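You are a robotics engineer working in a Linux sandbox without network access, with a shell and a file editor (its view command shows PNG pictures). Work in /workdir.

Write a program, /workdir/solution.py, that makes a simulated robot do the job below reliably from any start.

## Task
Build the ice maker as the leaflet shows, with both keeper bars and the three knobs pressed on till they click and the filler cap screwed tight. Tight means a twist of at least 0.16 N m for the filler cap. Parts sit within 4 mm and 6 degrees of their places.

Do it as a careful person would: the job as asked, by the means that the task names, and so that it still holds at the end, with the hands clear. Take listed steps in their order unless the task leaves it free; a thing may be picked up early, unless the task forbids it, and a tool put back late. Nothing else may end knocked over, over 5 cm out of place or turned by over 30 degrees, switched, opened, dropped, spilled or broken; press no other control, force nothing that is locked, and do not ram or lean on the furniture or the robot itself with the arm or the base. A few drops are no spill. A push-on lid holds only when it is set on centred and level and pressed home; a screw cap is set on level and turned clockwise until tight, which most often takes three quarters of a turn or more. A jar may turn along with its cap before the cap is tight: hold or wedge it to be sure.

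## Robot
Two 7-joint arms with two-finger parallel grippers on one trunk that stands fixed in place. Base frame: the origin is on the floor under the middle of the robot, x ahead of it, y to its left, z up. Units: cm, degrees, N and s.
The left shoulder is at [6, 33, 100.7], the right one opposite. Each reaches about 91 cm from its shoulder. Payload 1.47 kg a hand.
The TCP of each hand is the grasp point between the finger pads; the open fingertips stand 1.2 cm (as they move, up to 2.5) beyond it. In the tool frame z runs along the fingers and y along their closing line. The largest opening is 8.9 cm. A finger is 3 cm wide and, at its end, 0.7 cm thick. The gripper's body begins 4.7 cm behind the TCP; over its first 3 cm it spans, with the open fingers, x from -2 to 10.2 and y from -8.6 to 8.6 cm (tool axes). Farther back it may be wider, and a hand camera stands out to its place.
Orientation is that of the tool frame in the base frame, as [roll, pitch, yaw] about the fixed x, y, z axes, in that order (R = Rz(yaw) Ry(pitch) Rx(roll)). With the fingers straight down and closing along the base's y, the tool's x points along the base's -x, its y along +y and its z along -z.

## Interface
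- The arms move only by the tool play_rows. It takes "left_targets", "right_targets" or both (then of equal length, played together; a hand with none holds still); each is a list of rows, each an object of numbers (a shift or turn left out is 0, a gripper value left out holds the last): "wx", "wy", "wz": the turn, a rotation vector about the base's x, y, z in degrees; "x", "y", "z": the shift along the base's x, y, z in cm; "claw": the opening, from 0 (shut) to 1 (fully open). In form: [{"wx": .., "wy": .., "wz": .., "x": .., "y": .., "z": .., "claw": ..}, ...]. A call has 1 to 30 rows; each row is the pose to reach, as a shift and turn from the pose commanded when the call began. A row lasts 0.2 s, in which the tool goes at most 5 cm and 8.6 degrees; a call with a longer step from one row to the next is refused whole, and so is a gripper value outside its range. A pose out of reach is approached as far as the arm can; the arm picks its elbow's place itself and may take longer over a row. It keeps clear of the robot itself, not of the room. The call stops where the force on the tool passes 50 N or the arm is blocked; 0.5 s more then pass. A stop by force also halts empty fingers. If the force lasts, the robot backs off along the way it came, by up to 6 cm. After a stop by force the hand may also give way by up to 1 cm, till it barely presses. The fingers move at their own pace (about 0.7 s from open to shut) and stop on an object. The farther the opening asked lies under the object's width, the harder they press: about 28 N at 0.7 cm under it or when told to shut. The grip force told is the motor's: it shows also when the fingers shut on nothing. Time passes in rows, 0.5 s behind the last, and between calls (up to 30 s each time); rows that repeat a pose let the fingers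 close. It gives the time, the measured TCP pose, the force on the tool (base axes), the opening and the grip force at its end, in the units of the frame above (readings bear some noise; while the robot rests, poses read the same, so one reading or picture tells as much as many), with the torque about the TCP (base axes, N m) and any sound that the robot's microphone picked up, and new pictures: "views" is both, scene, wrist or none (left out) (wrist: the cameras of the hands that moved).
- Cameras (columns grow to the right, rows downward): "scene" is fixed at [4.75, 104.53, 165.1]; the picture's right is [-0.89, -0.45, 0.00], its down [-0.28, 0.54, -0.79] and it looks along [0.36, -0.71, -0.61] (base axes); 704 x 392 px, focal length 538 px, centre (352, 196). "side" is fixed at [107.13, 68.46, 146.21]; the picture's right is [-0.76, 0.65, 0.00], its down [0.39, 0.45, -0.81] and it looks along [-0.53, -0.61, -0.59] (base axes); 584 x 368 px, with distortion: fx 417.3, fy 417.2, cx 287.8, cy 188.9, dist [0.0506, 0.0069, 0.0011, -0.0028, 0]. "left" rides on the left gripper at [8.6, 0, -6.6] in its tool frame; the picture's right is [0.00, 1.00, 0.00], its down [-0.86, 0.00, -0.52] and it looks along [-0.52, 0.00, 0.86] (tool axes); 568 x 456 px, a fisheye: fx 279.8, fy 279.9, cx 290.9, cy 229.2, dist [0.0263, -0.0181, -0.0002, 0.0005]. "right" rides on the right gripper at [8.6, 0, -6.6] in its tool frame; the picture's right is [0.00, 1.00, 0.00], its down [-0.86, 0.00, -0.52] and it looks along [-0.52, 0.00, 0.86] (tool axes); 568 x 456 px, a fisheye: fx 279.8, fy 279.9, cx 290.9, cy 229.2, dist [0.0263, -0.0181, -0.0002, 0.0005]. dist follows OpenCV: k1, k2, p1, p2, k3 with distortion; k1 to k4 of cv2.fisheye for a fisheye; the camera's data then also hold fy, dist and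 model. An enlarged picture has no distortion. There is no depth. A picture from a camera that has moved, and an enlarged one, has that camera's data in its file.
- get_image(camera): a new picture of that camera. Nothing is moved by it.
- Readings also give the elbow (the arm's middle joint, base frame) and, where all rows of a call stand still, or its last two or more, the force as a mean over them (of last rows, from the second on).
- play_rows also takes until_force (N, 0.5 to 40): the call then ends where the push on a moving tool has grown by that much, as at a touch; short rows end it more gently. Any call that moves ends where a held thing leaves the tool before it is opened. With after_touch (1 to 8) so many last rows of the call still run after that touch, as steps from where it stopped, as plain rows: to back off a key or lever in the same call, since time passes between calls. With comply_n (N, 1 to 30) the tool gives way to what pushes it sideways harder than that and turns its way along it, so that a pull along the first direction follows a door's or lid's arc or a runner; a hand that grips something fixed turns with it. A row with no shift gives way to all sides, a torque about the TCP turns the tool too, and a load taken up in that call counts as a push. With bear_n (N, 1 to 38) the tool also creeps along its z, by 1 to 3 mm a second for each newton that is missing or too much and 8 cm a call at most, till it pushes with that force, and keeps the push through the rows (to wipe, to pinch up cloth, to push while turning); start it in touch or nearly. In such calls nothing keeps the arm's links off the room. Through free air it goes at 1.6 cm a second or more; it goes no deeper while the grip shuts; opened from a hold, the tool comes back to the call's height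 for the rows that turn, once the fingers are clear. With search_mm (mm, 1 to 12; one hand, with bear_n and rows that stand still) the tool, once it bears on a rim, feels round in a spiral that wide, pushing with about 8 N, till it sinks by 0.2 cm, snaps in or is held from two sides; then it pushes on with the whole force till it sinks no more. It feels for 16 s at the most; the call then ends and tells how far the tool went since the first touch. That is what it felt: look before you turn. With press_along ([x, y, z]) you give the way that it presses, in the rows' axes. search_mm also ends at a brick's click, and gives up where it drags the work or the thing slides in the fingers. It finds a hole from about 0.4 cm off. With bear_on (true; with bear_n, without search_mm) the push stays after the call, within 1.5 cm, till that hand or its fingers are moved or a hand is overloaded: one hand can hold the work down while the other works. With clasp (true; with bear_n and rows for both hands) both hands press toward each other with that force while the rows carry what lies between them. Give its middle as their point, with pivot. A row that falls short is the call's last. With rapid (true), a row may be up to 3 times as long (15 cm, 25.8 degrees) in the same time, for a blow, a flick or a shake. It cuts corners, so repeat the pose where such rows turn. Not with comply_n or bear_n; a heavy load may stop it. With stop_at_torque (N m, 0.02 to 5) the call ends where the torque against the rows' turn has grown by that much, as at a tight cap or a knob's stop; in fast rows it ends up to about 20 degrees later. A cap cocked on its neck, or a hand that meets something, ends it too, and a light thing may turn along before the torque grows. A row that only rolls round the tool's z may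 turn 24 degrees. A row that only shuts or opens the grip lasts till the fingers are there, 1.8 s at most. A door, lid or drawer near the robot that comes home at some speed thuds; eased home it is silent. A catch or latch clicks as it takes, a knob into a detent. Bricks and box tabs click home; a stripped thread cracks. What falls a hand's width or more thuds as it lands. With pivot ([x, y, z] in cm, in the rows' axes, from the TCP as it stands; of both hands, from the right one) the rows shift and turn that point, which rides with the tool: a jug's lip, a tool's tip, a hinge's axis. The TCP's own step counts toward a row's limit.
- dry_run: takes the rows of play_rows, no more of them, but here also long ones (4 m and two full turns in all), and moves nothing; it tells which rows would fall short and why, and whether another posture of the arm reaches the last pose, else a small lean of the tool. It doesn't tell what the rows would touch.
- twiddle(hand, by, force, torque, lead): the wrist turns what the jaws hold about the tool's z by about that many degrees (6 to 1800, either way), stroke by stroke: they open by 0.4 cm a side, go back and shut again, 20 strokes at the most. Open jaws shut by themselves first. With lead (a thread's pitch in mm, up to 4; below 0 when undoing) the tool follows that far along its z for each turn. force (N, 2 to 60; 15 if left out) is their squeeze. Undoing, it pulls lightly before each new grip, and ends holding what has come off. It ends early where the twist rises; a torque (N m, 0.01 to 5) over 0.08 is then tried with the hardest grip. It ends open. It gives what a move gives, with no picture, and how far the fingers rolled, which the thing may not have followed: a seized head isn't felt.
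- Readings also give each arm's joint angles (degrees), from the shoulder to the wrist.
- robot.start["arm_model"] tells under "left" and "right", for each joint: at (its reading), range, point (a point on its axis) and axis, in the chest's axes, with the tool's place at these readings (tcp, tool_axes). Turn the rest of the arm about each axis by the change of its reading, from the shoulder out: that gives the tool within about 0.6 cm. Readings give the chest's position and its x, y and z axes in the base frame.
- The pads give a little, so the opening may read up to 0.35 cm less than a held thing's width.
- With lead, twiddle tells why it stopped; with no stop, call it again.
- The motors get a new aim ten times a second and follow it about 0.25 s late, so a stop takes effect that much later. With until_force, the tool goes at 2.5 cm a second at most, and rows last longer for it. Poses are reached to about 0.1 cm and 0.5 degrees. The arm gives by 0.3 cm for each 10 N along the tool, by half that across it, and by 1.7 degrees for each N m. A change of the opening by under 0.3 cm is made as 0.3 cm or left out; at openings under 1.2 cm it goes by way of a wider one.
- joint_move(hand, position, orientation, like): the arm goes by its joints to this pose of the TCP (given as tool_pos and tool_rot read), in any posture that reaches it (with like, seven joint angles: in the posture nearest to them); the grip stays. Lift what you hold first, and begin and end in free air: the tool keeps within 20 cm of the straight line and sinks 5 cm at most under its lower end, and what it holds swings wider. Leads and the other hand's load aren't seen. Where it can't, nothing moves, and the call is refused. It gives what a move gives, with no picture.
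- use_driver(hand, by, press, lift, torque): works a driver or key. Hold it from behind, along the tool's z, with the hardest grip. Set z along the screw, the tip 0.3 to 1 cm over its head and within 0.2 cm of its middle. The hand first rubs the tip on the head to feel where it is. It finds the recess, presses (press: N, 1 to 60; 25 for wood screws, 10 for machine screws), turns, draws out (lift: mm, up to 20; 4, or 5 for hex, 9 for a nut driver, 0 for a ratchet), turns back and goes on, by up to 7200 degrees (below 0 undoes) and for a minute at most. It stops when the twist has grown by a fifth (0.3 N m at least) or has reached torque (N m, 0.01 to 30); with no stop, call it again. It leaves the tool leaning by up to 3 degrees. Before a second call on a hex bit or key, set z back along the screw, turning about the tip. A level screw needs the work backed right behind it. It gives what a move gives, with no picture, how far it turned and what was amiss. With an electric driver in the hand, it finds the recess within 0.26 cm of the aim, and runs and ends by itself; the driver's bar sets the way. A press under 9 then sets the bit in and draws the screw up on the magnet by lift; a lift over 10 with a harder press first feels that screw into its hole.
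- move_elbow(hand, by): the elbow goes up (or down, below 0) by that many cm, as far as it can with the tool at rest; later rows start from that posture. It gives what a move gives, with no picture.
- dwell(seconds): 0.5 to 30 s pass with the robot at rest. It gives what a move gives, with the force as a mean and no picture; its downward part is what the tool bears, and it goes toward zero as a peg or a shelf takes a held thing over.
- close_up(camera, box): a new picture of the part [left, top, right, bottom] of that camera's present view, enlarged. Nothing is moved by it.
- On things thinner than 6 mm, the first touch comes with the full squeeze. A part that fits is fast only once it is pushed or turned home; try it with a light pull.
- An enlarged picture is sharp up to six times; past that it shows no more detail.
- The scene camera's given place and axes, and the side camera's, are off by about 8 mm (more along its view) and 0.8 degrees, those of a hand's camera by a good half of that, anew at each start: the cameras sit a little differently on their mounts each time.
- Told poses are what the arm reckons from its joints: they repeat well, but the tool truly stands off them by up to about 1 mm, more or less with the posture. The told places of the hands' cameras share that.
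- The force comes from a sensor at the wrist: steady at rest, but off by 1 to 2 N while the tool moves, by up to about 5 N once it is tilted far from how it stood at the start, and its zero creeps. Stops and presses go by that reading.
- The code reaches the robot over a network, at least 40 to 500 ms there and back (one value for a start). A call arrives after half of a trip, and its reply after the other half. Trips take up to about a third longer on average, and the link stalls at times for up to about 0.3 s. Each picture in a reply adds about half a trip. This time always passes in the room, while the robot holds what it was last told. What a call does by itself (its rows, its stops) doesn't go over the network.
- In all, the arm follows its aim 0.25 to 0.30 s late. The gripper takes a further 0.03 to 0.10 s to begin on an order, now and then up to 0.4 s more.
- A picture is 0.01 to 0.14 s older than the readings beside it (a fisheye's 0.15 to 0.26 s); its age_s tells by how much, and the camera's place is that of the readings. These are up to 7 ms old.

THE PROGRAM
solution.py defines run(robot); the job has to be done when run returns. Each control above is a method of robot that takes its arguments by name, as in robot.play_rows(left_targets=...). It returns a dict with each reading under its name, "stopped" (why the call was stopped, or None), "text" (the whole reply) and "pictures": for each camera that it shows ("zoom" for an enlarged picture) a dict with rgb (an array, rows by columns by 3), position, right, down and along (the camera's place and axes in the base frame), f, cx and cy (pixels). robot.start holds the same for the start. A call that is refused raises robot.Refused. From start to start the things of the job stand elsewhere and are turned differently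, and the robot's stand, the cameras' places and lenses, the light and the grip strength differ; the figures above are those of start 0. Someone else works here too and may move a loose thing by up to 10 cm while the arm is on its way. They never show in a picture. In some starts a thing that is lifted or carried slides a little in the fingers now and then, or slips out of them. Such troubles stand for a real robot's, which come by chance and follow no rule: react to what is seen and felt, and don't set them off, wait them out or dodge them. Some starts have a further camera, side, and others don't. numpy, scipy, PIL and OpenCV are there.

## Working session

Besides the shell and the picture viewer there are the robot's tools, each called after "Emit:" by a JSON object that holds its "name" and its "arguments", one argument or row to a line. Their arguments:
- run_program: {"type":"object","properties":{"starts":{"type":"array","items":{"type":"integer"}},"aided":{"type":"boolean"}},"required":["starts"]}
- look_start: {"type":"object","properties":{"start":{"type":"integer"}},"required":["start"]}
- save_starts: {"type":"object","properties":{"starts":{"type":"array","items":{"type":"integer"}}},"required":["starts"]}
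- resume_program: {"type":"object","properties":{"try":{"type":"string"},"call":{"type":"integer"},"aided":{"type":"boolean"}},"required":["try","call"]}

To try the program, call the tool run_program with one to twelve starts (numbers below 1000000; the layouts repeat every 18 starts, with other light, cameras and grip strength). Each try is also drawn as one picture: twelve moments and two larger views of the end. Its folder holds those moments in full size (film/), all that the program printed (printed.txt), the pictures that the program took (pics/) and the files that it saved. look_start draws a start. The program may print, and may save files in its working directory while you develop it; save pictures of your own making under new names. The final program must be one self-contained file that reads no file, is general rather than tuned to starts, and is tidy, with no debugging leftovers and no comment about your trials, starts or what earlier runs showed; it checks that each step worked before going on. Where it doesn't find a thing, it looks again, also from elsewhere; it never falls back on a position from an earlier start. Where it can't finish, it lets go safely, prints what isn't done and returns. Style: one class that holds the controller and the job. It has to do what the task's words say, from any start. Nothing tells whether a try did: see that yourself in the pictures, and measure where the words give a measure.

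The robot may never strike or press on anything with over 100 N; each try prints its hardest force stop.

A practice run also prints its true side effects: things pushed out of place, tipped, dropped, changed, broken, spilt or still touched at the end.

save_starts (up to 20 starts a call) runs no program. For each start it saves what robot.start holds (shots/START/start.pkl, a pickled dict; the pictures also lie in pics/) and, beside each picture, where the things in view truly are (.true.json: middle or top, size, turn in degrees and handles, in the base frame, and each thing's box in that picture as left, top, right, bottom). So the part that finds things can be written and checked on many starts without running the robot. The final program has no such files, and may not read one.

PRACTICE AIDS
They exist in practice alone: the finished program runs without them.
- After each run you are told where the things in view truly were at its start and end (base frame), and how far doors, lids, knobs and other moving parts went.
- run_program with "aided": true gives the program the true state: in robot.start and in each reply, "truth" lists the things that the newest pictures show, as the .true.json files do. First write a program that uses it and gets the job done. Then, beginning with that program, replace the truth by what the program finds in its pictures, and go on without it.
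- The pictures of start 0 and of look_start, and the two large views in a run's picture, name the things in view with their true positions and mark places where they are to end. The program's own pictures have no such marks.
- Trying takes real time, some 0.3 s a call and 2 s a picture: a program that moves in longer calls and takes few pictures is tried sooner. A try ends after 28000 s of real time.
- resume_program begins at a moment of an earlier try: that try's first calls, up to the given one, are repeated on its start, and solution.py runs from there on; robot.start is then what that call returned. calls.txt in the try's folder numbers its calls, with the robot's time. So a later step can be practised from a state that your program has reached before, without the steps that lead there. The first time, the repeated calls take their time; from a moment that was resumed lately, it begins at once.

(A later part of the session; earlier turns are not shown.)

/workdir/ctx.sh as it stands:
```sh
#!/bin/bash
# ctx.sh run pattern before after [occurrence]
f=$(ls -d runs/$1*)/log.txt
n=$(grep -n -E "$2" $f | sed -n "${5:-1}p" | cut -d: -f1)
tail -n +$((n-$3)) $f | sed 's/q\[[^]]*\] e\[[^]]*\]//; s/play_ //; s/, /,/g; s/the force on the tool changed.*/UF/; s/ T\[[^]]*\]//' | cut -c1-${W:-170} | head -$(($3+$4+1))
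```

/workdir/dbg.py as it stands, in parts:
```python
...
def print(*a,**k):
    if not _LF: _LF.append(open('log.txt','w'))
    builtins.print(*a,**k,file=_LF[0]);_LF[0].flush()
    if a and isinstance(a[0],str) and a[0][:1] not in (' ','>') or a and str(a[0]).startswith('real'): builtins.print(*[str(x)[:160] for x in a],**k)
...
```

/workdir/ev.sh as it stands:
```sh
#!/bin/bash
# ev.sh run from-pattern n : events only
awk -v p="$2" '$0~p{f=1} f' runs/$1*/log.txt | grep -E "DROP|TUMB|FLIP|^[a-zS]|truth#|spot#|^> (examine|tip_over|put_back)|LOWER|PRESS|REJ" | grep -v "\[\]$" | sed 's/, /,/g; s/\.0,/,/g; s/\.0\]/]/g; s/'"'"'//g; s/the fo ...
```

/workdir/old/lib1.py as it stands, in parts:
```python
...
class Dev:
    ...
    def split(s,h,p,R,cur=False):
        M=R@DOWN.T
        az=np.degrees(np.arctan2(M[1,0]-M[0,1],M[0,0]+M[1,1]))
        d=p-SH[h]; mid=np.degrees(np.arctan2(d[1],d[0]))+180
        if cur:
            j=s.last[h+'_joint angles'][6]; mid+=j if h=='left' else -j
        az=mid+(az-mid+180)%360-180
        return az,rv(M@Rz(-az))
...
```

Emit:
{"name": "run_program", "arguments": {
  "starts": [61,65,67,73,68,70,71,76],
  "aided": true
}}

```text
start 61: the program ran to its end; ended at 784 s after 414 calls; force stops 0; side effects: none; picture: runs/022_start61/film.png
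truly, at the start (base frame, cm): ice maker frame middle [71.9, 2.6, 80.0], turned -37.0 degrees; ice drawer middle [55.1, 29.8, 77.0], turned -87.0 degrees; ice tray middle [71.8, -18.9, 76.5], turned -86.0 degrees; ice tray middle [72.4, -27.7, 76.5], turned -86.0 degrees; ice tray middle [72.9, -36.5, 76.5], turned -86.0 degrees; ice maker cover middle [73.0, 30.7, 76.8], turned -87.0 degrees; water strainer middle [51.1, -34.0, 76.3], turned -86.0 degrees; keeper bar middle [60.9, -28.4, 75.4], turned -86.0 degrees; keeper bar middle [56.7, -28.7, 75.4], turned -86.0 degrees; twist knob middle [49.7, -17.3, 76.2], turned -86.0 degrees; twist knob middle [50.1, -22.9, 76.2], turned -86.0 degrees; twist knob middle [50.4, -28.5, 76.2], turned -86.0 degrees; filler cap middle [47.4, -40.4, 76.1], turned 14.0 degrees
truly, at the end (base frame, cm): ice maker frame middle [58.1, 1.1, 80.0], turned 1.0 degrees; ice drawer middle [57.9, 0.2, 76.7], turned 1.0 degrees; ice tray middle [64.7, 0.1, 82.3], turned 1.0 degrees; ice tray middle [58.1, 0.0, 82.3], turned 1.0 degrees; ice tray middle [51.5, -0.1, 82.3], turned 1.0 degrees; ice maker cover middle [58.2, 1.0, 86.2], turned -179.0 degrees; water strainer middle [58.1, 1.0, 88.2], turned -56.0 degrees; keeper bar middle [58.0, 7.4, 83.8], turned -179.0 degrees; keeper bar middle [58.2, -5.2, 83.8], turned -179.0 degrees; twist knob middle [64.8, -7.5, 82.4], turned 1.0 degrees; twist knob middle [58.2, -7.6, 82.4], turned 1.0 degrees; twist knob middle [51.6, -7.7, 82.4], turned 1.0 degrees; filler cap middle [58.2, 1.0, 88.8], turned -99.0 degrees; ice maker parts board middle [64.3, -28.2, 74.5], turned -86.0 degrees; ice maker top board middle [64.1, 30.2, 74.4], turned -87.0 degrees; lemon curd jar middle [51.5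, 68.5, 76.1], turned -90.0 degrees
The ice maker is built.
real 1516 s, cpu 54 s, pictures 52, calls 414

start 65: the program ran to its end; ended at 808 s after 463 calls; force stops 0; side effects: none; picture: runs/022_start65/film.png
truly, at the start (base frame, cm): ice maker frame middle [71.3, 6.6, 80.0], turned 96.0 degrees; ice drawer middle [53.2, 25.2, 77.0], turned -91.0 degrees; ice tray middle [71.3, -14.1, 76.5], turned -88.0 degrees; ice tray middle [71.6, -22.9, 76.5], turned -88.0 degrees; ice tray middle [71.8, -31.7, 76.5], turned -88.0 degrees; ice maker cover middle [73.9, 35.0, 76.8], turned -90.0 degrees; water strainer middle [50.1, -28.6, 76.3], turned -88.0 degrees; keeper bar middle [60.0, -23.3, 75.4], turned -88.0 degrees; keeper bar middle [55.8, -23.4, 75.4], turned -88.0 degrees; twist knob middle [49.3, -11.8, 76.2], turned -88.0 degrees; twist knob middle [49.5, -17.4, 76.2], turned -88.0 degrees; twist knob middle [49.6, -23.0, 76.2], turned -88.0 degrees; filler cap middle [50.3, -35.0, 76.3], turned -88.0 degrees; ice maker parts board middle [63.4, -23.2, 74.5], turned -88.0 degrees
truly, at the end (base frame, cm): ice maker frame middle [58.0, 5.7, 80.0], turned -1.0 degrees; ice drawer middle [57.8, 4.9, 76.7], turned -2.0 degrees; ice tray middle [64.5, 4.5, 82.3], turned -1.0 degrees; ice tray middle [58.0, 4.6, 82.3], turned -1.0 degrees; ice tray middle [51.4, 4.8, 82.3], turned -1.0 degrees; ice maker cover middle [58.1, 5.6, 86.2], turned 179.0 degrees; water strainer middle [58.1, 5.6, 88.2], turned -60.0 degrees; keeper bar middle [57.9, -0.6, 83.8], turned 179.0 degrees; keeper bar middle [58.1, 12.0, 83.8], turned 179.0 degrees; twist knob middle [64.4, -3.1, 82.4], turned -1.0 degrees; twist knob middle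 [57.8, -2.9, 82.4], turned -1.0 degrees; twist knob middle [51.2, -2.8, 82.4], turned -1.0 degrees; filler cap middle [58.1, 5.6, 88.8], turned 129.0 degrees; ice maker parts board middle [63.4, -23.2, 74.5], turned -88.0 degrees; ice maker top board middle [65.0, 35.0, 74.4], turned -90.0 degrees; lemon curd jar middle [51.5, 73.5, 76.1], turned -90.0 degrees
knob: stopped in row 12 (right hand): the held thing left the tool; the commanded pose is now the measured one
The ice maker is built.
real 1609 s, cpu 92 s, pictures 60, calls 463

start 67: the program ran to its end; ended at 934 s after 462 calls; force stops 0; side effects: none; picture: runs/022_start67/film.png
truly, at the start (base frame, cm): ice maker frame middle [47.2, 5.3, 80.0], turned -154.0 degrees; ice drawer middle [38.6, 40.3, 77.0], turned -109.0 degrees; ice tray middle [58.1, -14.2, 76.5], turned -90.0 degrees; ice tray middle [58.1, -23.0, 76.5], turned -90.0 degrees; ice tray middle [58.1, -31.8, 76.5], turned -90.0 degrees; ice maker cover middle [60.4, 31.8, 76.8], turned -93.0 degrees; water strainer middle [36.5, -28.0, 76.3], turned -90.0 degrees; keeper bar middle [46.6, -23.0, 75.4], turned -90.0 degrees; keeper bar middle [41.8, -29.8, 75.4], turned 86.0 degrees; twist knob middle [36.2, -11.2, 76.2], turned -90.0 degrees; twist knob middle [36.2, -16.8, 76.2], turned -90.0 degrees; twist knob middle [36.2, -22.4, 76.2], turned -90.0 degrees; filler cap middle [36.5, -34.4, 76.3], turned -90.0 degrees; ice maker parts board middle [50.0, -23.0, 74.5], turned -90.0 degrees; ice maker top board middle [51.5, 32.3, 74.4], turned -93.0 degrees; ice maker leaflet middle [84.3, 1.5, 87.3], turned -79.0 degrees
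truly, at the end (base frame, cm): ice maker frame middle [43.0, 5.7, 80.0], turned 1.0 degrees; ice drawer middle [43.0, 4.9, 76.7], turned 0.0 degrees; ice tray middle [49.6, 4.8, 82.3], turned 1.0 degrees; ice tray middle [43.0, 4.7, 82.3], turned 1.0 degrees; ice tray middle [36.4, 4.6, 82.3], turned 1.0 degrees; ice maker cover middle [43.1, 5.6, 86.2], turned -179.0 degrees; water strainer middle [43.1, 5.6, 88.2], turned -59.0 degrees; keeper bar middle [42.9, 12.0, 83.8], turned -179.0 degrees; keeper bar middle [43.1, -0.6, 83.8], turned 1.0 degrees; twist knob middle [43.1, -2.9, 82.4], turned 1.0 degrees; twist knob middle [49.7, -2.8, 82.4], turned 1.0 degrees; twist knob middle [36.5, -3.0, 82.4], turned 1.0 degrees; filler cap middle [43.1, 5.6, 88.8], turned 129.0 degrees; ice maker parts board middle [50.0, -23.0, 74.5], turned -90.0 degrees; ice maker top board middle [51.5, 32.3, 74.4], turned -93.0 degrees; pepper relish jar middle [44.7, 73.5, 76.1], turned -99.0 degrees
tray: it slipped out
tray: the fingers met something
The ice maker is built.
real 1806 s, cpu 171 s, pictures 61, calls 462

start 73: the program ran to its end; ended at 800 s after 414 calls; force stops 0; side effects: none; picture: runs/022_start73/film.png
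truly, at the start (base frame, cm): ice maker frame middle [51.2, 10.7, 80.0], turned -25.0 degrees; ice drawer middle [41.3, 43.6, 77.0], turned 98.0 degrees; ice tray middle [58.1, -9.2, 76.5], turned -90.0 degrees; ice tray middle [58.1, -18.0, 76.5], turned -90.0 degrees; ice tray middle [58.2, -26.8, 76.5], turned -90.0 degrees; ice maker cover middle [59.6, 35.6, 76.8], turned -95.0 degrees; water strainer middle [36.5, -23.0, 76.3], turned -90.0 degrees; keeper bar middle [46.6, -18.0, 75.4], turned -90.0 degrees; keeper bar middle [42.4, -18.0, 75.4], turned -90.0 degrees; twist knob middle [36.2, -6.2, 76.2], turned -90.0 degrees; twist knob middle [36.2, -11.8, 76.2], turned -90.0 degrees; twist knob middle [36.2, -17.4, 76.2], turned -90.0 degrees; filler cap middle [35.0, -29.8, 76.3], turned -170.0 degrees; ice maker parts board middle [50.0, -18.0, 74.5], turned -90.0 degrees; ice maker leaflet middle [83.5, 14.9, 87.3], turned -95.0 degrees; ice maker top board middle [50.7, 36.4, 74.4], turned -95.0 degrees
truly, at the end (base frame, cm): ice maker frame middle [42.5, 10.6, 80.0], turned -1.0 degrees; ice drawer middle [42.5, 9.8, 76.7], turned -1.0 degrees; ice tray middle [49.0, 9.4, 82.3], turned -1.0 degrees; ice tray middle [42.4, 9.5, 82.3], turned -1.0 degrees; ice tray middle [35.8, 9.6, 82.3], turned -1.0 degrees; ice maker cover middle [42.6, 10.5, 86.2], turned 179.0 degrees; water strainer middle [42.5, 10.5, 88.2], turned -60.0 degrees; keeper bar middle [42.6, 16.9, 83.8], turned 179.0 degrees; keeper bar middle [42.4, 4.3, 83.8], turned 179.0 degrees; twist knob middle [48.9, 1.8, 82.4], turned -1.0 degrees; twist knob middle [42.3, 1.9, 82.4], turned -1.0 degrees; twist knob middle [35.7, 2.1, 82.4], turned -1.0 degrees; filler cap middle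 [42.6, 10.5, 88.8], turned 48.0 degrees; ice maker top board middle [50.7, 36.4, 74.4], turned -95.0 degrees; ice maker parts board middle [50.0, -18.0, 74.5], turned -90.0 degrees
The ice maker is built.
real 1547 s, cpu 51 s, pictures 51, calls 414

start 68: the program ran to its end; ended at 941 s after 479 calls; force stops 0; side effects: none; picture: runs/022_start68/film.png
truly, at the start (base frame, cm): ice maker frame middle [54.1, 10.7, 80.0], turned -101.0 degrees; ice drawer middle [37.1, 49.2, 77.0], turned -111.0 degrees; ice tray middle [61.0, -8.8, 76.5], turned -90.0 degrees; ice tray middle [61.0, -17.6, 76.5], turned -90.0 degrees; ice tray middle [61.0, -26.4, 76.5], turned -90.0 degrees; ice maker cover middle [60.8, 40.9, 76.8], turned -91.0 degrees; water strainer middle [39.4, -22.6, 76.3], turned -90.0 degrees; keeper bar middle [49.5, -17.6, 75.4], turned -90.0 degrees; keeper bar middle [45.3, -17.6, 75.4], turned -90.0 degrees; twist knob middle [39.1, -5.8, 76.2], turned -90.0 degrees; twist knob middle [39.1, -11.4, 76.2], turned -90.0 degrees; twist knob middle [39.1, -17.0, 76.2], turned -90.0 degrees; filler cap middle [35.5, -29.7, 76.1], turned 71.0 degrees; ice maker parts board middle [52.9, -17.6, 74.5], turned -90.0 degrees
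truly, at the end (base frame, cm): ice maker frame middle [42.9, 10.7, 80.0], turned 0.0 degrees; ice drawer middle [43.0, 9.9, 76.7], turned 0.0 degrees; ice tray middle [49.5, 9.6, 82.3], turned 0.0 degrees; ice tray middle [42.9, 9.6, 82.3], turned 0.0 degrees; ice tray middle [36.3, 9.6, 82.3], turned 0.0 degrees; ice maker cover middle [43.0, 10.6, 86.2], turned -180.0 degrees; water strainer middle [43.1, 10.7, 88.2], turned -60.0 degrees; keeper bar middle [42.9, 17.0, 83.8], turned 180.0 degrees; keeper bar middle [42.9, 4.4, 83.8], turned -180.0 degrees; twist knob middle [49.5, 2.1, 82.4], turned 0.0 degrees; twist knob middle [42.9, 2.1, 82.4], turned 0.0 degrees; twist knob middle [36.3, 2.0, 82.4], turned 0.0 degrees; filler cap middle [43.0, 10.6, 88.8], turned -75.0 degrees; ice maker top board middle [51.9, 41.0, 74.4], turned -91.0 degrees; ice maker parts board middle [52.9, -17.6, 74.5], turned -90.0 degrees
The ice maker is built.
real 1753 s, cpu 64 s, pictures 66, calls 479

start 70: the program ran to its end; ended at 1342 s after 638 calls; force stops 2, the hardest at 54 N; side effects: none; picture: runs/022_start70/film.png
truly, at the start (base frame, cm): ice maker frame middle [54.2, 5.6, 80.0], turned -130.0 degrees; ice drawer middle [42.2, 33.0, 77.0], turned -89.0 degrees; ice tray middle [58.1, -14.2, 76.5], turned -90.0 degrees; ice tray middle [58.1, -23.0, 76.5], turned -90.0 degrees; ice tray middle [58.1, -31.8, 76.5], turned -90.0 degrees; ice maker cover middle [60.1, 33.3, 76.8], turned -89.0 degrees; water strainer middle [36.5, -28.0, 76.3], turned -90.0 degrees; keeper bar middle [46.6, -23.0, 75.4], turned -90.0 degrees; keeper bar middle [42.4, -23.0, 75.4], turned -90.0 degrees; twist knob middle [36.2, -11.2, 76.2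], turned -90.0 degrees; twist knob middle [36.2, -16.8, 76.2], turned -90.0 degrees; twist knob middle [36.2, -22.4, 76.2], turned -90.0 degrees; filler cap middle [36.5, -34.4, 76.3], turned -90.0 degrees; ice maker parts board middle [50.0, -23.0, 74.5], turned -90.0 degrees
truly, at the end (base frame, cm): ice maker frame middle [43.0, 2.0, 80.0], turned 0.0 degrees; ice drawer middle [42.9, 0.7, 76.7], turned 0.0 degrees; ice tray middle [49.5, 0.8, 82.3], turned 0.0 degrees; ice tray middle [42.9, 0.8, 82.3], turned 0.0 degrees; ice tray middle [36.4, 1.0, 82.3], turned 0.0 degrees; ice maker cover middle [60.1, 33.3, 76.8], turned -89.0 degrees; water strainer middle [36.5, -28.0, 76.3], turned -90.0 degrees; keeper bar middle [43.0, 8.3, 83.8], turned 179.0 degrees; keeper bar middle [42.9, -4.3, 83.8], turned 179.0 degrees; twist knob middle [49.5, -6.8, 82.4], turned 0.0 degrees; twist knob middle [42.9, -6.8, 82.4], turned 0.0 degrees; twist knob middle [35.5, -7.1, 75.1], turned 7.0 degrees; filler cap middle [36.5, -34.4, 76.3], turned -90.0 degrees; ice maker parts board middle [50.0, -23.0, 74.5], turned -90.0 degrees; ice maker top board middle [51.2, 33.2, 74.4], turned -89.0 degrees; pepper relish jar middle [44.7, 73.5, 76.1], turned -99.0 degrees
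tray: stopped in row 7 (right hand): the held thing left the tool; the commanded pose is now the measured one
tray: the grip missed
knob: it does not sit in its place
knob: the fingers met something
knob: the fingers met something
knob: stopped in row 5 (right hand): the force on the tool passed its limit at 54 N (the readings are from after the stop); the commanded pose is now the measur
knob: the fingers met something
knob: stopped in row 6 (right hand): the force on the tool passed its limit at 50 N (the readings are from after the stop); the commanded pose is now the measur
Stopped: knob failed 6 times
Not done: knob, cover, strainer, filler cap, screwing the cap tight
real 2365 s, cpu 345 s, pictures 117, calls 638

start 71: the program ran to its end; ended at 819 s after 441 calls; force stops 0; side effects: none; picture: runs/022_start71/film.png
truly, at the start (base frame, cm): ice maker frame middle [58.7, 6.4, 80.0], turned -19.0 degrees; ice drawer middle [52.5, 38.8, 77.0], turned -104.0 degrees; ice tray middle [68.1, -14.2, 76.5], turned -90.0 degrees; ice tray middle [68.1, -23.0, 76.5], turned -90.0 degrees; ice tray middle [68.2, -31.8, 76.5], turned -90.0 degrees; ice maker cover middle [69.9, 34.4, 76.8], turned -104.0 degrees; water strainer middle [46.5, -28.0, 76.3], turned -90.0 degrees; keeper bar middle [56.6, -23.0, 75.4], turned -90.0 degrees; keeper bar middle [52.4, -23.0, 75.4], turned -90.0 degrees; twist knob middle [46.2, -11.2, 76.2], turned -90.0 degrees; twist knob middle [46.2, -16.8, 76.2], turned -90.0 degrees; twist knob middle [46.2, -22.4, 76.2], turned -90.0 degrees; filler cap middle [46.5, -34.4, 76.3], turned -90.0 degrees; ice maker parts board middle [60.0, -23.0, 74.5], turned -90.0 degrees
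truly, at the end (base frame, cm): ice maker frame middle [53.0, 6.4, 80.0], turned -2.0 degrees; ice drawer middle [53.0, 5.6, 76.7], turned -2.0 degrees; ice tray middle [59.5, 5.1, 82.3], turned -2.0 degrees; ice tray middle [53.0, 5.3, 82.3], turned -2.0 degrees; ice tray middle [46.4, 5.6, 82.3], turned -2.0 degrees; ice maker cover middle [53.1, 6.3, 86.2], turned 178.0 degrees; water strainer middle [53.1, 6.3, 88.2], turned -63.0 degrees; keeper bar middle [53.2, 12.7, 83.8], turned 178.0 degrees; keeper bar middle [52.8, 0.1, 83.8], turned 178.0 degrees; twist knob middle [59.3, -2.5, 82.4], turned -2.0 degrees; twist knob middle [52.7, -2.2, 82.4], turned -2.0 degrees; twist knob middle [46.1, -2.0, 82.4], turned -2.0 degrees; filler cap middle [53.1, 6.3, 88.8], turned 127.0 degrees; ice maker parts board middle [60.0, -23.0, 74.5], turned -90.0 degrees; ice maker top board middle [61.2, 36.6, 74.4], turned -104.0 degrees; lemon curd jar middle [46.5, 73.5, 76.1], turned -90.0 degrees
The ice maker is built.
real 1574 s, cpu 57 s, pictures 59, calls 441

start 76: the program ran to its end; ended at 727 s after 424 calls; force stops 0; side effects: none; picture: runs/022_start76/film.png
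truly, at the start (base frame, cm): ice maker frame middle [64.6, 16.2, 80.0], turned -4.0 degrees; ice drawer middle [51.4, 43.9, 77.0], turned -100.0 degrees; ice tray middle [68.1, -9.2, 76.5], turned -90.0 degrees; ice tray middle [68.1, -18.0, 76.5], turned -90.0 degrees; ice tray middle [68.1, -26.8, 76.5], turned -90.0 degrees; ice maker cover middle [69.1, 40.8, 76.8], turned -100.0 degrees; water strainer middle [46.5, -23.0, 76.3], turned -90.0 degrees; keeper bar middle [56.6, -18.0, 75.4], turned -90.0 degrees; keeper bar middle [52.8, -8.6, 75.4], turned -94.0 degrees; twist knob middle [46.2, -6.2, 76.2], turned -90.0 degrees; twist knob middle [46.2, -11.8, 76.2], turned -90.0 degrees; twist knob middle [46.2, -17.4, 76.2], turned -90.0 degrees; filler cap middle [46.5, -29.4, 76.3], turned -90.0 degrees; ice maker parts board middle [60.0, -18.0, 74.5], turned -90.0 degrees; ice maker top board middle [60.3, 42.3, 74.4], turned -100.0 degrees
truly, at the end (base frame, cm): ice maker frame middle [51.8, 15.8, 80.0], turned 0.0 degrees; ice drawer middle [51.9, 15.0, 76.7], turned 0.0 degrees; ice tray middle [58.4, 14.8, 82.3], turned 0.0 degrees; ice tray middle [51.8, 14.8, 82.3], turned 0.0 degrees; ice tray middle [45.3, 14.7, 82.3], turned 0.0 degrees; ice maker cover middle [51.9, 15.7, 86.2], turned -180.0 degrees; water strainer middle [52.0, 15.7, 88.2], turned -61.0 degrees; keeper bar middle [51.9, 9.5, 83.8], turned -180.0 degrees; keeper bar middle [51.8, 22.1, 83.8], turned -180.0 degrees; twist knob middle [58.4, 7.2, 82.4], turned 0.0 degrees; twist knob middle [51.8, 7.2, 82.4], turned 0.0 degrees; twist knob middle [45.3, 7.1, 82.4], turned 0.0 degrees; filler cap middle [51.9, 15.7, 88.8], turned 130.0 degrees; ice maker top board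 middle [60.3, 42.3, 74.4], turned -100.0 degrees; ice maker parts board middle [60.0, -18.0, 74.5], turned -90.0 degrees
The ice maker is built.
real 1466 s, cpu 58 s, pictures 53, calls 424
```

```bash
cd /workdir && ./ev.sh 022_start70 . 120 "knob|drawer|tray" | cut -c1-200 | grep -v "^    truth" | head -100
```

```text
  spot#1 [(frame,[53.9,5.1,74.2],50,1.16)]
  spot#1 [(drawer,[42.7,32.3,74.8],-89,1.17)]
  spot#2 [(drawer,[55.3,-15.9,74.5],0,0.91)]
  spot#3 [(drawer,[42.7,32.5,75.1],-89,1.17)]
  spot#3 [(cover,[59.8,32.7,74.9],91,1.33)]
> examine frame [53.9,5.1,74,50] [55,8,74,-90]
  LOWER rest 0.16 rel [0.05,0.05,0.16]
> examine frame [55,7.7,74,90] [55,8,74,-90]
  LOWER rest -0.01 rel [0.05,-0.09,-0.01]
> examine drawer [42.7,32.3,74.8,-89] [39.6,8.3,75.4,-91]
> examine frame [55.5,8,74,-91] [41.5,4,74,0]
  LOWER rest 0.02 rel [0.04,-0.18,0.02]
  spot#24 [(tray,[59.3,-31.8,74.8],-90,1.37),(tray,[59.3,-23,74.8],-90,1.36),(tray,[59.3,-14.2,74.8],-90,1.32)]
  spot#24 [(keeper bar,[46.6,-23,74.8],90,1.36),(keeper bar,[42.4,-23,74.8],90,1.08)]
  spot#24 [(knob,[36.2,-22.3,76.2],-91,1.21),(knob,[36.2,-16.7,76.2],-91,1.13),(knob,[36.2,-11.2,76.2],-90,1.1)]
  spot#24 [(strainer,[36.5,-28,74.8],0,1.33)]
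  spot#24 [(filler cap,[36.5,-34.4,74.8],0,1.17)]
> examine tray [59.3,-14.2,74.8,-90] [48.1,4,86.5,0]
tray: stopped in row 7 (right hand): the held thing left the tool; the commanded pose is now the measured one
  spot#27 [(tray,[58.4,-14.3,74.8],-82,1.36),(tray,[59.3,-23,74.8],-90,1.28),(traySideB,[59.4,-29.3,77.8],6,0.93),(traySideB,[55,-19.5,78.5],-82,0.87)]
> examine tray [58.4,-14.3,74.8,-82] [48.1,4,86.5,0]
  LOWER rest -0.01 rel [6.62,-0.04,6.54]
> examine tray [59.3,-23,74.8,-90] [41.5,4,86.5,0]
  LOWER rest 0.02 rel [-0,0.04,6.57]
> examine tray [59.3,-31.8,74.8,-90] [34.9,4.1,86.5,0]
tray: the grip missed
> examine tray [55,-19.5,78.5,-82] [34.8,4,86.5,0]
    REJECTED    fit#36 traySideB at [54.42,-19.54,78.33] [-20.6,-21.2,-88.4] moved [-0.56,-0,-0.14] [-0.3,-0.1,-8.1] a0.34 n212 t0.25 kNone s0.39
  spot#37 [(tray,[57.7,-28,74.8],-91,1.32)]
> examine tray [57.7,-28,74.8,-91] [34.8,4,86.5,0]
  LOWER rest 0.02 rel [-6.54,0.01,6.57]
> examine keeper bar [46.6,-23,74.8,90] [41.5,10.3,86.8,0]
  LOWER rest 0.16 rel [-0.02,6.34,9.36]
  PRESS True
> examine keeper bar [42.4,-23,74.8,90] [41.4,-2.3,86.8,0]
  LOWER rest 0.25 rel [0.09,-6.29,9.45]
  PRESS True
> examine knob [36.2,-11.2,76.2,-90] [48.1,-8.2,82.3,0]
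  spot#45 [(knob,[36.2,-11.2,76.2],-90,1.15)]
  PRESS True
> examine knob [36.2,-16.7,76.2,-91] [41.5,-7.9,82.3,-1]
  spot#48 [(knob,[36.2,-16.8,76.2],-90,1.26)]
  PRESS True
> examine knob [36.2,-22.3,76.2,-91] [34.9,-7.6,82.3,-1]
  spot#51 [(knob,[36.2,-22.4,76.2],-90,1.25)]
  PRESS False
knob: it does not sit in its place
> examine knob [34.8,-3.8,83.8,2] [35.1,-8.2,82.3,-1]
  spot#56 [(knobUp,[35.6,-4.5,75.9],0,1.09),(knob,[43.4,-4.4,78.1],69,0.89)]
> examine knob [35.6,-4.5,75.9,0] [35.1,-8.2,82.3,-1]
> examine knob [43.4,-4.4,78.1,69] [35.1,-8.2,82.3,-1]
  spot#61 [(knobUp,[35.6,-4.5,75.8],0,1.17),(knobUp,[40.8,-2.9,75.1],0,0.88)]
> examine knob [35.6,-4.5,75.8,0] [35.1,-8.2,82.3,-1]
  spot#62 [(knobUp,[35.6,-4.6,75.1],0,1.15)]
> examine knob [40.8,-2.9,75.1,0] [35.1,-8.2,82.3,-1]
  spot#65 [(knob,[47.2,-6.3,78.1],5,0.91),(knob,[38.4,-6.8,76],1,0.85)]
> examine knob [38.4,-6.8,76,1] [35.1,-8.2,82.3,-1]
  spot#66 [(knob,[35.9,-4.6,75.4],-79,0.97)]
  spot#67 [(knobUp,[35.6,-4.6,75.1],0,1.23)]
> examine knob [47.2,-6.3,78.1,5] [35.1,-8.2,82.3,-1]
  spot#70 [(knob,[47.4,-6.1,78.4],-136,0.76)]
knob: the fingers met something
  spot#73 [(knobUp,[35.5,-4.9,75.9],0,1.11),(knobDown,[40.7,-3.9,75.9],0,0.84)]
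> examine knob [35.5,-4.9,75.9,0] [35.1,-8.7,82.3,-2]
  spot#74 [(knob,[39,-7,76.6],70,0.81)]
  spot#75 [(knob,[41.2,-3.6,76.2],179,1.08)]
```

View /workdir/runs/022_start70/film.png

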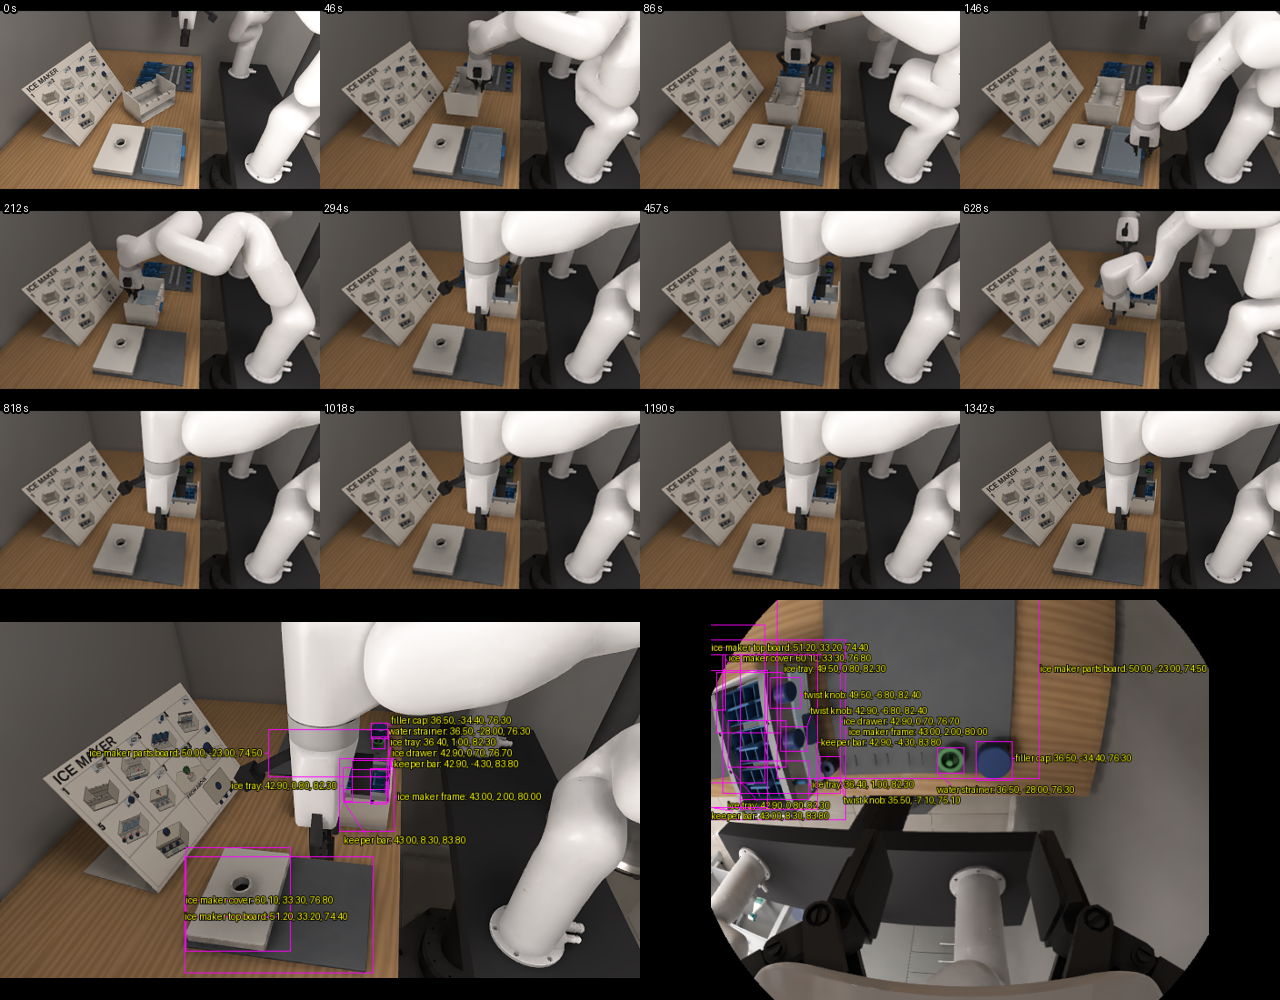

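```bash
cd /workdir && W=230 ./ctx.sh 022_start70 "PRESS False" 48 14
```

```text
  PRESS True
   c338 l [41.73,17.67,83.2] [-179.8,20.2,89.4] F[-0.1,0.1,0.0] w3.95  t681  
   c339 r [41.45,-7.02,98.01] [179.9,1.1,89.5] F[0.5,-0.4,0.2] w0.00  t682  
   c340 joint r [41.72,3.59,97.95] [179.8,-20.0,89.5] F[0.9,-1.4,-0.2] w0.00  t684  
   c341 r [41.64,3.64,96.34] [-179.6,-19.9,88.9] F[1.1,-1.0,-0.4] w8.89  t685  
    truth#50 [('frame',[41.7,4.6,80.0],-1.0,0),('drawer',[41.8,3.8,76.7],-1.0,0),('tray',[48.3,3.5,82.3],-1.0,90),('tray',[41.7,3.6,82.3],-1.0,90),('tray',[35.2,3.6,82.3],-1.0,90),('bar',[41.6,-1.7,83.8],179.0,0)]
    fit#50 asm at [41.69,4.62,73.97] [-0.0,-0.0,-0.9] moved [-0.01,0.22,0.0] [-0.0,-0.0,-0.2] a0.95 n923 t0.94 kNone s1.23
> bring knob [-6.6,-8.7,8.3,0]
> examine knob [36.2,-22.3,76.2,-91] [34.9,-7.6,82.3,-1]
   c343 r [41.71,3.6,97.99] [-179.7,-19.9,88.9] F[0.6,-1.0,-0.3] w8.89  t687  
   c344 joint r [32.85,-22.29,97.96] [-179.7,-0.3,-1.0] F[-0.1,-0.2,0.4] w8.89  t689  
   c345 r [32.81,-22.26,84.69] [179.6,0.3,-0.9] F[0.3,-0.4,0.6] w4.21  t691  
    truth#51 [('strainer',[36.5,-28.0,76.3],-90.0,0),('knob',[36.2,-22.4,76.2],-90.0,90)]
    fit#51 knob at [36.19,-22.41,76.16] [0.0,-0.0,-90.2] moved [-0.05,-0.07,-0.0] [-0.0,-0.0,0.8] a0.99 n92 t0.86 k1.0 s1.25
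    fit#51 knob at [36.19,-22.4,76.16] [-0.0,0.0,-90.1] moved [0.2,-0.06,0.0] [0.0,0.0,-0.1] a0.98 n92 t0.90 k1.0 s1.25
    fit#51 knobUp at [36.13,-22.27,75.35] [6.5,-10.7,0.0] moved [-0.1,0.07,-0.52] [6.5,-10.7,0.0] a0.80 n89 t1.00 k0.69 s1.07
    fit#51 knobDown at [36.14,-22.32,75.77] [7.3,-10.4,-0.0] moved [-0.1,-0.23,-0.11] [7.3,-10.4,-0.0] a0.76 n104 t0.97 kNone s0.98
  spot#51 [('knob',[36.2,-22.4,76.2],-90,1.25)]
   c347 r [35.81,-22.47,82.76] [-180.0,-0.2,-0.1] F[-0.1,-0.2,0.3] w4.21  t697  
   c348 r [35.74,-22.37,77.68] [180.0,0.0,-0.1] F[0.4,-0.2,0.4] w4.21  t700 {'until_force': 5} 
   c349 r [35.73,-22.38,77.68] [180.0,-0.1,-0.1] F[0.3,-0.2,0.4] w2.68  t701  
   c350 r [34.88,-8.03,90.85] [-179.8,0.3,89.2] F[0.0,-0.7,0.4] w2.68  t706  
> aim [-6.6,-8.7,8.3,0]
   c351 r [35.01,-8.01,83.75] [179.9,-0.3,89.2] F[-0.4,-0.3,0.4] w2.68  t711 {'until_force': 6} 
    truth#52 [('knob',[41.6,-4.0,82.4],-1.0,90),('knob',[35.0,-7.5,82.2],-1.0,90)]
    fit#52 knob at [35.03,-7.54,82.24] [1.2,-0.1,-0.7] moved [-0.0,0.01,0.0] [1.0,-0.0,0.1] a0.91 n57 t1.00 k0.88 s1.16
    fit#52 knob at [35.03,-7.53,82.23] [-0.3,-0.1,-0.8] moved [-0.0,0.01,-0.0] [-0.5,0.0,0.1] a0.91 n57 t1.00 k1.0 s1.18
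    fit#52 knob at [35.03,-7.53,82.23] [-0.3,-0.1,-0.7] moved [-0.0,0.01,-0.0] [-0.5,0.0,0.1] a0.91 n57 t1.00 k1.0 s1.18
  HELD [0.47,0.01,1.51] [-126.9,-126.8,1.0]
    fit#52 asm at [41.82,4.59,73.93] [0.0,-0.0,-0.9] moved [0.12,-0.03,-0.04] [0.0,-0.0,-0.1] a0.90 n182 t1.00 kNone s1.15
   c353 l [36.09,16.47,83.14] [179.6,19.6,89.2] F[-0.2,0.2,-0.1] w3.95  t713  
   c354 l [36.06,14.0,83.15] [-179.9,20.1,88.9] F[-0.2,0.2,-0.1] w3.95  t715 {'until_force': 3} 
   c355 r [34.96,-6.57,83.84] [179.9,1.0,88.8] F[0.0,-0.4,0.0] w2.68  t716  
   c356 r [35.12,-6.71,83.85] [179.9,1.0,89.3] F[-0.1,-0.3,0.3] w2.68  t717  
   c357 r [34.98,-6.65,83.82] [179.9,1.0,88.8] F[0.2,-0.3,0.2] w2.68  t718  
   c358 r [35.03,-5.48,83.89] [-179.8,0.6,88.6] F[-0.1,-0.5,0.7] w2.68  t720 {'until_force': 7} ["stopped in row 7 (right hand): UF
   c359 r [35.02,-5.49,83.78] [-179.8,0.6,89.2] F[0.0,-0.5,0.1] w4.21  t722  
   c360 r [34.98,-8.13,83.77] [-179.8,0.5,89.1] F[-0.3,-0.1,0.6] w4.21  t723  
   c361 r [35.0,-8.11,83.78] [-179.8,0.6,89.1] F[-0.2,-0.3,0.8] w0.00  t724  
   c362 r [35.04,-7.06,83.77] [-179.8,0.6,89.1] F[-0.2,-1.0,0.3] w0.00  t726  
   c363 r [34.97,-6.71,83.79] [-179.8,0.6,89.1] F[0.2,-0.5,0.2] w0.00  t728  
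   c364 r [35.05,-6.54,83.75] [-179.7,0.8,88.9] F[-0.7,-4.0,1.5] w0.00  t729  
   c365 r [35.06,-6.52,83.75] [-179.5,1.1,88.6] F[-1.9,-12.3,5.2] w0.00  t731  
   c366 r [35.07,-6.56,83.76] [-179.5,1.4,88.3] F[-1.1,-20.6,7.1] w0.00  t732  
   c367 r [35.16,-6.65,83.77] [-179.4,1.8,88.0] F[-3.0,-31.2,10.5] w0.00  t734  
   c368 r [35.2,-6.68,83.78] [-179.3,2.2,87.7] F[-3.6,-39.2,12.7] w0.00  t736  
   c369 r [35.07,-6.6,83.82] [-179.7,0.7,89.1] F[0.0,-0.1,0.2] w0.00  t738  ['stopped in row 9 (left hand): the held thing left the tool; the commanded pose is now the measured one']
   c370 r [34.95,-8.12,83.81] [-179.7,0.7,89.0] F[-0.2,-0.2,0.4] w0.00  t739  
  PRESS False
   c371 l [36.13,17.97,83.18] [180.0,19.9,89.1] F[-0.2,0.0,-0.2] w3.95  t741  
   c372 r [35.02,-8.14,98.01] [-179.9,0.5,89.0] F[0.2,-0.1,0.7] w0.00  t742  
   c373 joint r [41.82,3.81,97.98] [-180.0,-19.7,89.0] F[1.1,-0.9,0.1] w0.00  t744  
   c374 r [41.84,3.68,96.24] [-180.0,-20.2,89.1] F[0.7,-1.0,-0.1] w8.89  t745  
    truth#53 [('frame',[41.9,4.0,80.0],0.0,0),('drawer',[41.9,3.2,76.7],-1.0,0),('tray',[48.4,2.9,82.3],0.0,90),('tray',[41.8,2.9,82.3],-1.0,90),('tray',[35.3,3.0,82.3],0.0,90),('bar',[41.9,10.3,83.8],179.0,0)]
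    fit#53 asm at [41.87,3.98,73.98] [-0.0,-0.0,-0.7] moved [0.05,-0.61,0.01] [-0.0,-0.0,0.3] a0.98 n904 t0.94 kNone s1.25
> check_seat  knob [-6.6,-8.7,8.3,0]
    fit#53 asm at [41.87,3.98,73.98] [-0.0,-0.0,-0.7] moved [-0.0,-0.0,0.01] [-0.0,-0.0,0.0] a0.98 n904 t0.94 kNone s1.25
    fit#53 knob at [35.01,-4.56,82.3] [-0.0,0.0,-0.7] moved [-0.16,0.08,-0.0] [-0.0,0.0,-0.0] a0.26 n47 t0.17 kNone s0.25
    fit#53 knob at [34.77,-3.8,83.8] [-5.1,0.0,1.7] moved [-0.4,0.85,1.5] [-5.1,0.1,2.3] a0.51 n61 t0.17 kNone s0.41
knob: it does not sit in its place
> recover 
   c376 r [41.84,3.69,96.26] [-180.0,-20.2,89.1] F[0.7,-1.0,-0.1] w8.89  t747  
> find_frame 
```

```bash
cd /workdir && W=230 ./ctx.sh 022_start70 "PRESS True" 26 2 4
```

```text
   c318 r [35.78,-16.75,82.65] [-179.8,-0.2,0.3] F[0.1,-0.3,0.0] w4.21  t644  
   c319 r [35.74,-16.8,77.77] [179.9,0.1,-0.2] F[0.0,-0.5,0.4] w4.21  t647 {'until_force': 5} 
   c320 r [35.74,-16.81,77.77] [179.9,0.1,-0.2] F[0.1,-0.4,0.3] w2.73  t648  
   c321 r [41.51,-8.35,90.95] [179.9,0.2,89.0] F[0.3,-0.5,0.0] w2.73  t653  
> aim [0.0,-8.7,8.3,0]
   c322 r [41.54,-8.33,83.89] [179.9,0.2,89.0] F[0.1,-0.2,0.4] w2.73  t657 {'until_force': 6} 
    truth#49 [('bar',[41.6,-1.9,83.8],179.0,0),('knob',[48.1,-4.3,82.4],-1.0,90),('knob',[41.5,-7.9,82.3],-1.0,90)]
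    fit#49 knob at [41.56,-7.89,82.33] [-0.4,0.0,-1.0] moved [0.01,0.01,0.05] [-0.3,0.0,-0.2] a0.88 n60 t1.00 k1.0 s1.15
    fit#49 knob at [41.57,-7.87,82.35] [-0.5,0.0,-1.0] moved [0.01,0.02,0.07] [-0.4,0.0,-0.2] a0.90 n60 t1.00 k1.0 s1.17
    fit#49 knob at [41.56,-7.88,82.35] [1.1,-0.0,-1.0] moved [0.01,0.02,0.07] [1.2,-0.0,-0.2] a0.95 n60 t1.00 k0.94 s1.21
  HELD [0.46,0.01,1.54] [-126.6,-126.5,1.3]
    fit#49 asm at [41.7,4.41,73.96] [0.1,-0.0,-0.7] moved [0.05,-0.0,-0.01] [0.1,-0.0,0.0] a0.91 n209 t1.00 kNone s1.16
   c324 l [41.82,16.17,83.08] [179.6,19.6,89.1] F[-0.1,0.5,0.2] w3.95  t659  
   c325 l [41.82,13.78,83.22] [-179.9,20.2,89.3] F[-0.2,0.5,0.0] w3.95  t661 {'until_force': 3} 
   c326 r [41.51,-6.95,83.84] [179.8,1.1,89.4] F[0.1,-0.3,0.2] w2.73  t662  
   c327 r [41.62,-6.91,83.84] [179.8,1.1,89.4] F[0.3,-0.5,0.2] w2.73  t663  
   c328 r [41.52,-6.96,83.84] [-180.0,1.4,89.3] F[0.3,0.0,0.1] w2.73  t665  
   c329 r [41.56,-4.58,83.94] [180.0,1.4,89.4] F[0.0,-0.7,0.5] w2.73  t668 {'until_force': 7} ["stopped in row 12 (right hand): UF
   c330 r [41.57,-4.58,83.94] [180.0,1.4,89.4] F[0.1,-0.5,0.3] w4.24  t669  
   c331 r [41.48,-7.23,83.95] [180.0,1.3,89.4] F[-0.1,-0.4,0.4] w4.24  t670  
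   c332 r [41.49,-7.22,83.95] [180.0,1.4,89.4] F[-0.2,-0.4,0.0] w0.00  t671  
   c333 r [41.58,-6.56,83.97] [-180.0,1.6,89.0] F[-0.1,-6.5,2.0] w0.00  t673  
   c334 r [41.68,-6.53,83.94] [-179.9,1.8,88.8] F[-0.8,-12.4,4.2] w0.00  t675  
   c335 r [41.76,-6.43,83.98] [-179.9,1.9,88.6] F[-0.9,-18.8,5.7] w0.00  t676  ['heard: snap']
   c336 r [41.59,-6.46,83.97] [180.0,1.6,89.0] F[0.7,-5.6,1.7] w0.00  t678  
   c337 r [41.48,-7.01,83.85] [-179.9,1.1,89.5] F[0.4,-0.2,0.6] w0.00  t679  
  PRESS True
   c338 l [41.73,17.67,83.2] [-179.8,20.2,89.4] F[-0.1,0.1,0.0] w3.95  t681  
   c339 r [41.45,-7.02,98.01] [179.9,1.1,89.5] F[0.5,-0.4,0.2] w0.00  t682  
```

```bash
cd /workdir && cat > kn.py <<'E'
import re,sys,glob,numpy as np
for run in sys.argv[1:]:
  for d in sorted(glob.glob('runs/%s*'%run)):
    L=open(d+'/log.txt').read().split('\n');out=[]
    for i,l in enumerate(L):
        if "'until_force': 7" in l:
            fr=[x for x in L[:i] if 'asm at' in x][-1];kn=[x for x in L[:i] if 'knob at' in x][-1]
            f=np.array(eval(re.search(r'at (\[.*?\])',fr).group(1)));yaw=eval(re.search(r'at \[.*?\] (\[.*?\])',fr).group(1))[2]
            t=np.array(eval(re.search(r' r (\[.*?\])',l).group(1)));a=np.radians(yaw)
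            R=np.array([[np.cos(a),np.sin(a)],[-np.sin(a),np.cos(a)]]);r=R@(t-f)[:2]
            h=eval(re.search(r'HELD (\[.*?\])',[x for x in L[:i] if 'HELD' in x][-1]).group(1))
            row=re.search(r'row (\d+)',l);ch=re.search(r'changed[^"]*',l)
            srch=any('search_mm' in x for x in L[i+1:i+3])
            pr=[x for x in L[i:] if 'PRESS' in x]
            out.append('%5.2f r%s%s%s'%(-8.7-r[1]-h[0],row and row.group(1),' S' if srch else '','' if pr and 'True' in pr[0] else ' FAIL'))
    print(d,out)
E
python kn.py 019 020 022; grep -n "until_force': 7" runs/022_start70/log.txt | cut -c1-420
```

```text
runs/019_start22 ['-0.23 rNone', '-0.15 rNone', '-0.15 rNone']
runs/019_start27 ['-0.13 rNone', '-0.14 rNone', '-0.13 r12']
runs/019_start28 ['-0.28 rNone', '-0.15 rNone', ' 0.60 r8']
runs/019_start30 ['-0.18 r13', '-0.05 r12', '-0.16 r12']
runs/020_start36 [' 0.72 rNone', '-0.22 rNone', '-0.24 r12']
runs/020_start37 []
runs/020_start38 [' 0.75 rNone', '-0.18 rNone', '-0.19 rNone']
runs/020_start39 [' 0.76 rNone', '-0.13 r12', '-0.09 r12']
runs/020_start41 [' 0.72 rNone', '-0.16 rNone', '-0.19 rNone']
runs/020_start42 ['-0.23 rNone', '-0.18 rNone', '-0.16 rNone']
runs/020_start43 ['-0.15 rNone', ' 0.04 rNone']
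runs/020_start44 ['-0.16 rNone', ' 0.36 r10', ' 0.07 r11']
runs/022_start61 ['-0.25 rNone', '-0.21 rNone', '-0.19 rNone']
runs/022_start65 [' 0.81 rNone', '-0.05 r12', ' 0.75 rNone']
runs/022_start67 ['-0.27 rNone', ' 0.74 rNone', '-0.10 r13']
runs/022_start68 ['-0.22 rNone', '-0.18 rNone', '-0.00 r12']
runs/022_start70 [' 0.77 rNone', '-0.17 r12', ' 1.01 r7 FAIL']
runs/022_start71 [' 0.86 rNone', '-0.18 rNone', '-0.20 rNone']
runs/022_start73 [' 0.83 rNone', '-0.22 rNone', '-0.25 r13']
runs/022_start76 ['-0.16 rNone', '-0.16 rNone', '-0.24 rNone']
493:   c300 play_ r [48.34, -5.8, 84.27] [179.9, -24.7, 89.7] F[0.4, -6.4, 0.2] T[0.11, 0.05, 0.07] w2.68 q[22, 11, 4, 128, 39, 34, -94] e[-28, 128] t613 {'until_force': 7} 
537:   c329 play_ r [41.56, -4.58, 83.94] [180.0, 1.4, 89.4] F[0.0, -0.7, 0.5] T[0.12, 0.02, 0.02] w2.73 q[-69, -31, 104, 127, 37, 52, -77] e[-16, 125] t668 {'until_force': 7} ["stopped in row 12 (right hand): the force on the tool changed by as much as was asked; the commanded pose now lies on the row's line, as far along as "]
581:   c358 play_ r [35.03, -5.48, 83.89] [-179.8, 0.6, 88.6] F[-0.1, -0.5, 0.7] T[0.07, 0.0, 0.02] w2.68 q[-46, -30, 88, 138, 40, 50, -75] e[-18, 125] t720 {'until_force': 7} ["stopped in row 7 (right hand): the force on the tool changed by as much as was asked; the commanded pose now lies on the row's line, as far along as t"]
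```

```bash
cd /workdir && cat raw.py | head -30; python raw.py v/a.png 2 1.0 022_start70:52 022_start70:53 022_start70:49 022_start70:50
```

```text
# raw.py out cols scale run:n[:boost] ...
import sys,pickle,glob,cv2,numpy as np
out,cols,sc=sys.argv[1],int(sys.argv[2]),float(sys.argv[3]);ims=[];C={}
for a in sys.argv[4:]:
    r,n,*b=a.split(':')
    if r not in C: C[r]={l['n']:l for l in pickle.load(open(glob.glob(f'runs/{r}*')[0]+'/views.pkl','rb'))}
    im=cv2.imdecode(C[r][int(n)]['pic']['rgb'],1)[...,::-1].copy()
    if b: im=(np.clip(im/160.,0,1)**.6*255).astype(np.uint8)
    s=int(568*sc);k=s/max(im.shape[:2]);im=cv2.resize(im,None,fx=k,fy=k,interpolation=cv2.INTER_AREA);t=np.zeros((s,s,3),np.uint8);t[:im.shape[0],:im.shape[1]]=im[:s,:s]
    cv2.putText(t,a[4:],(3,12),0,.4,(0,255,255));ims.append(t)
while len(ims)%cols: ims.append(ims[0]*0)
cv2.imwrite(out,np.vstack([np.hstack(ims[i:i+cols]) for i in range(0,len(ims),cols)]))
```

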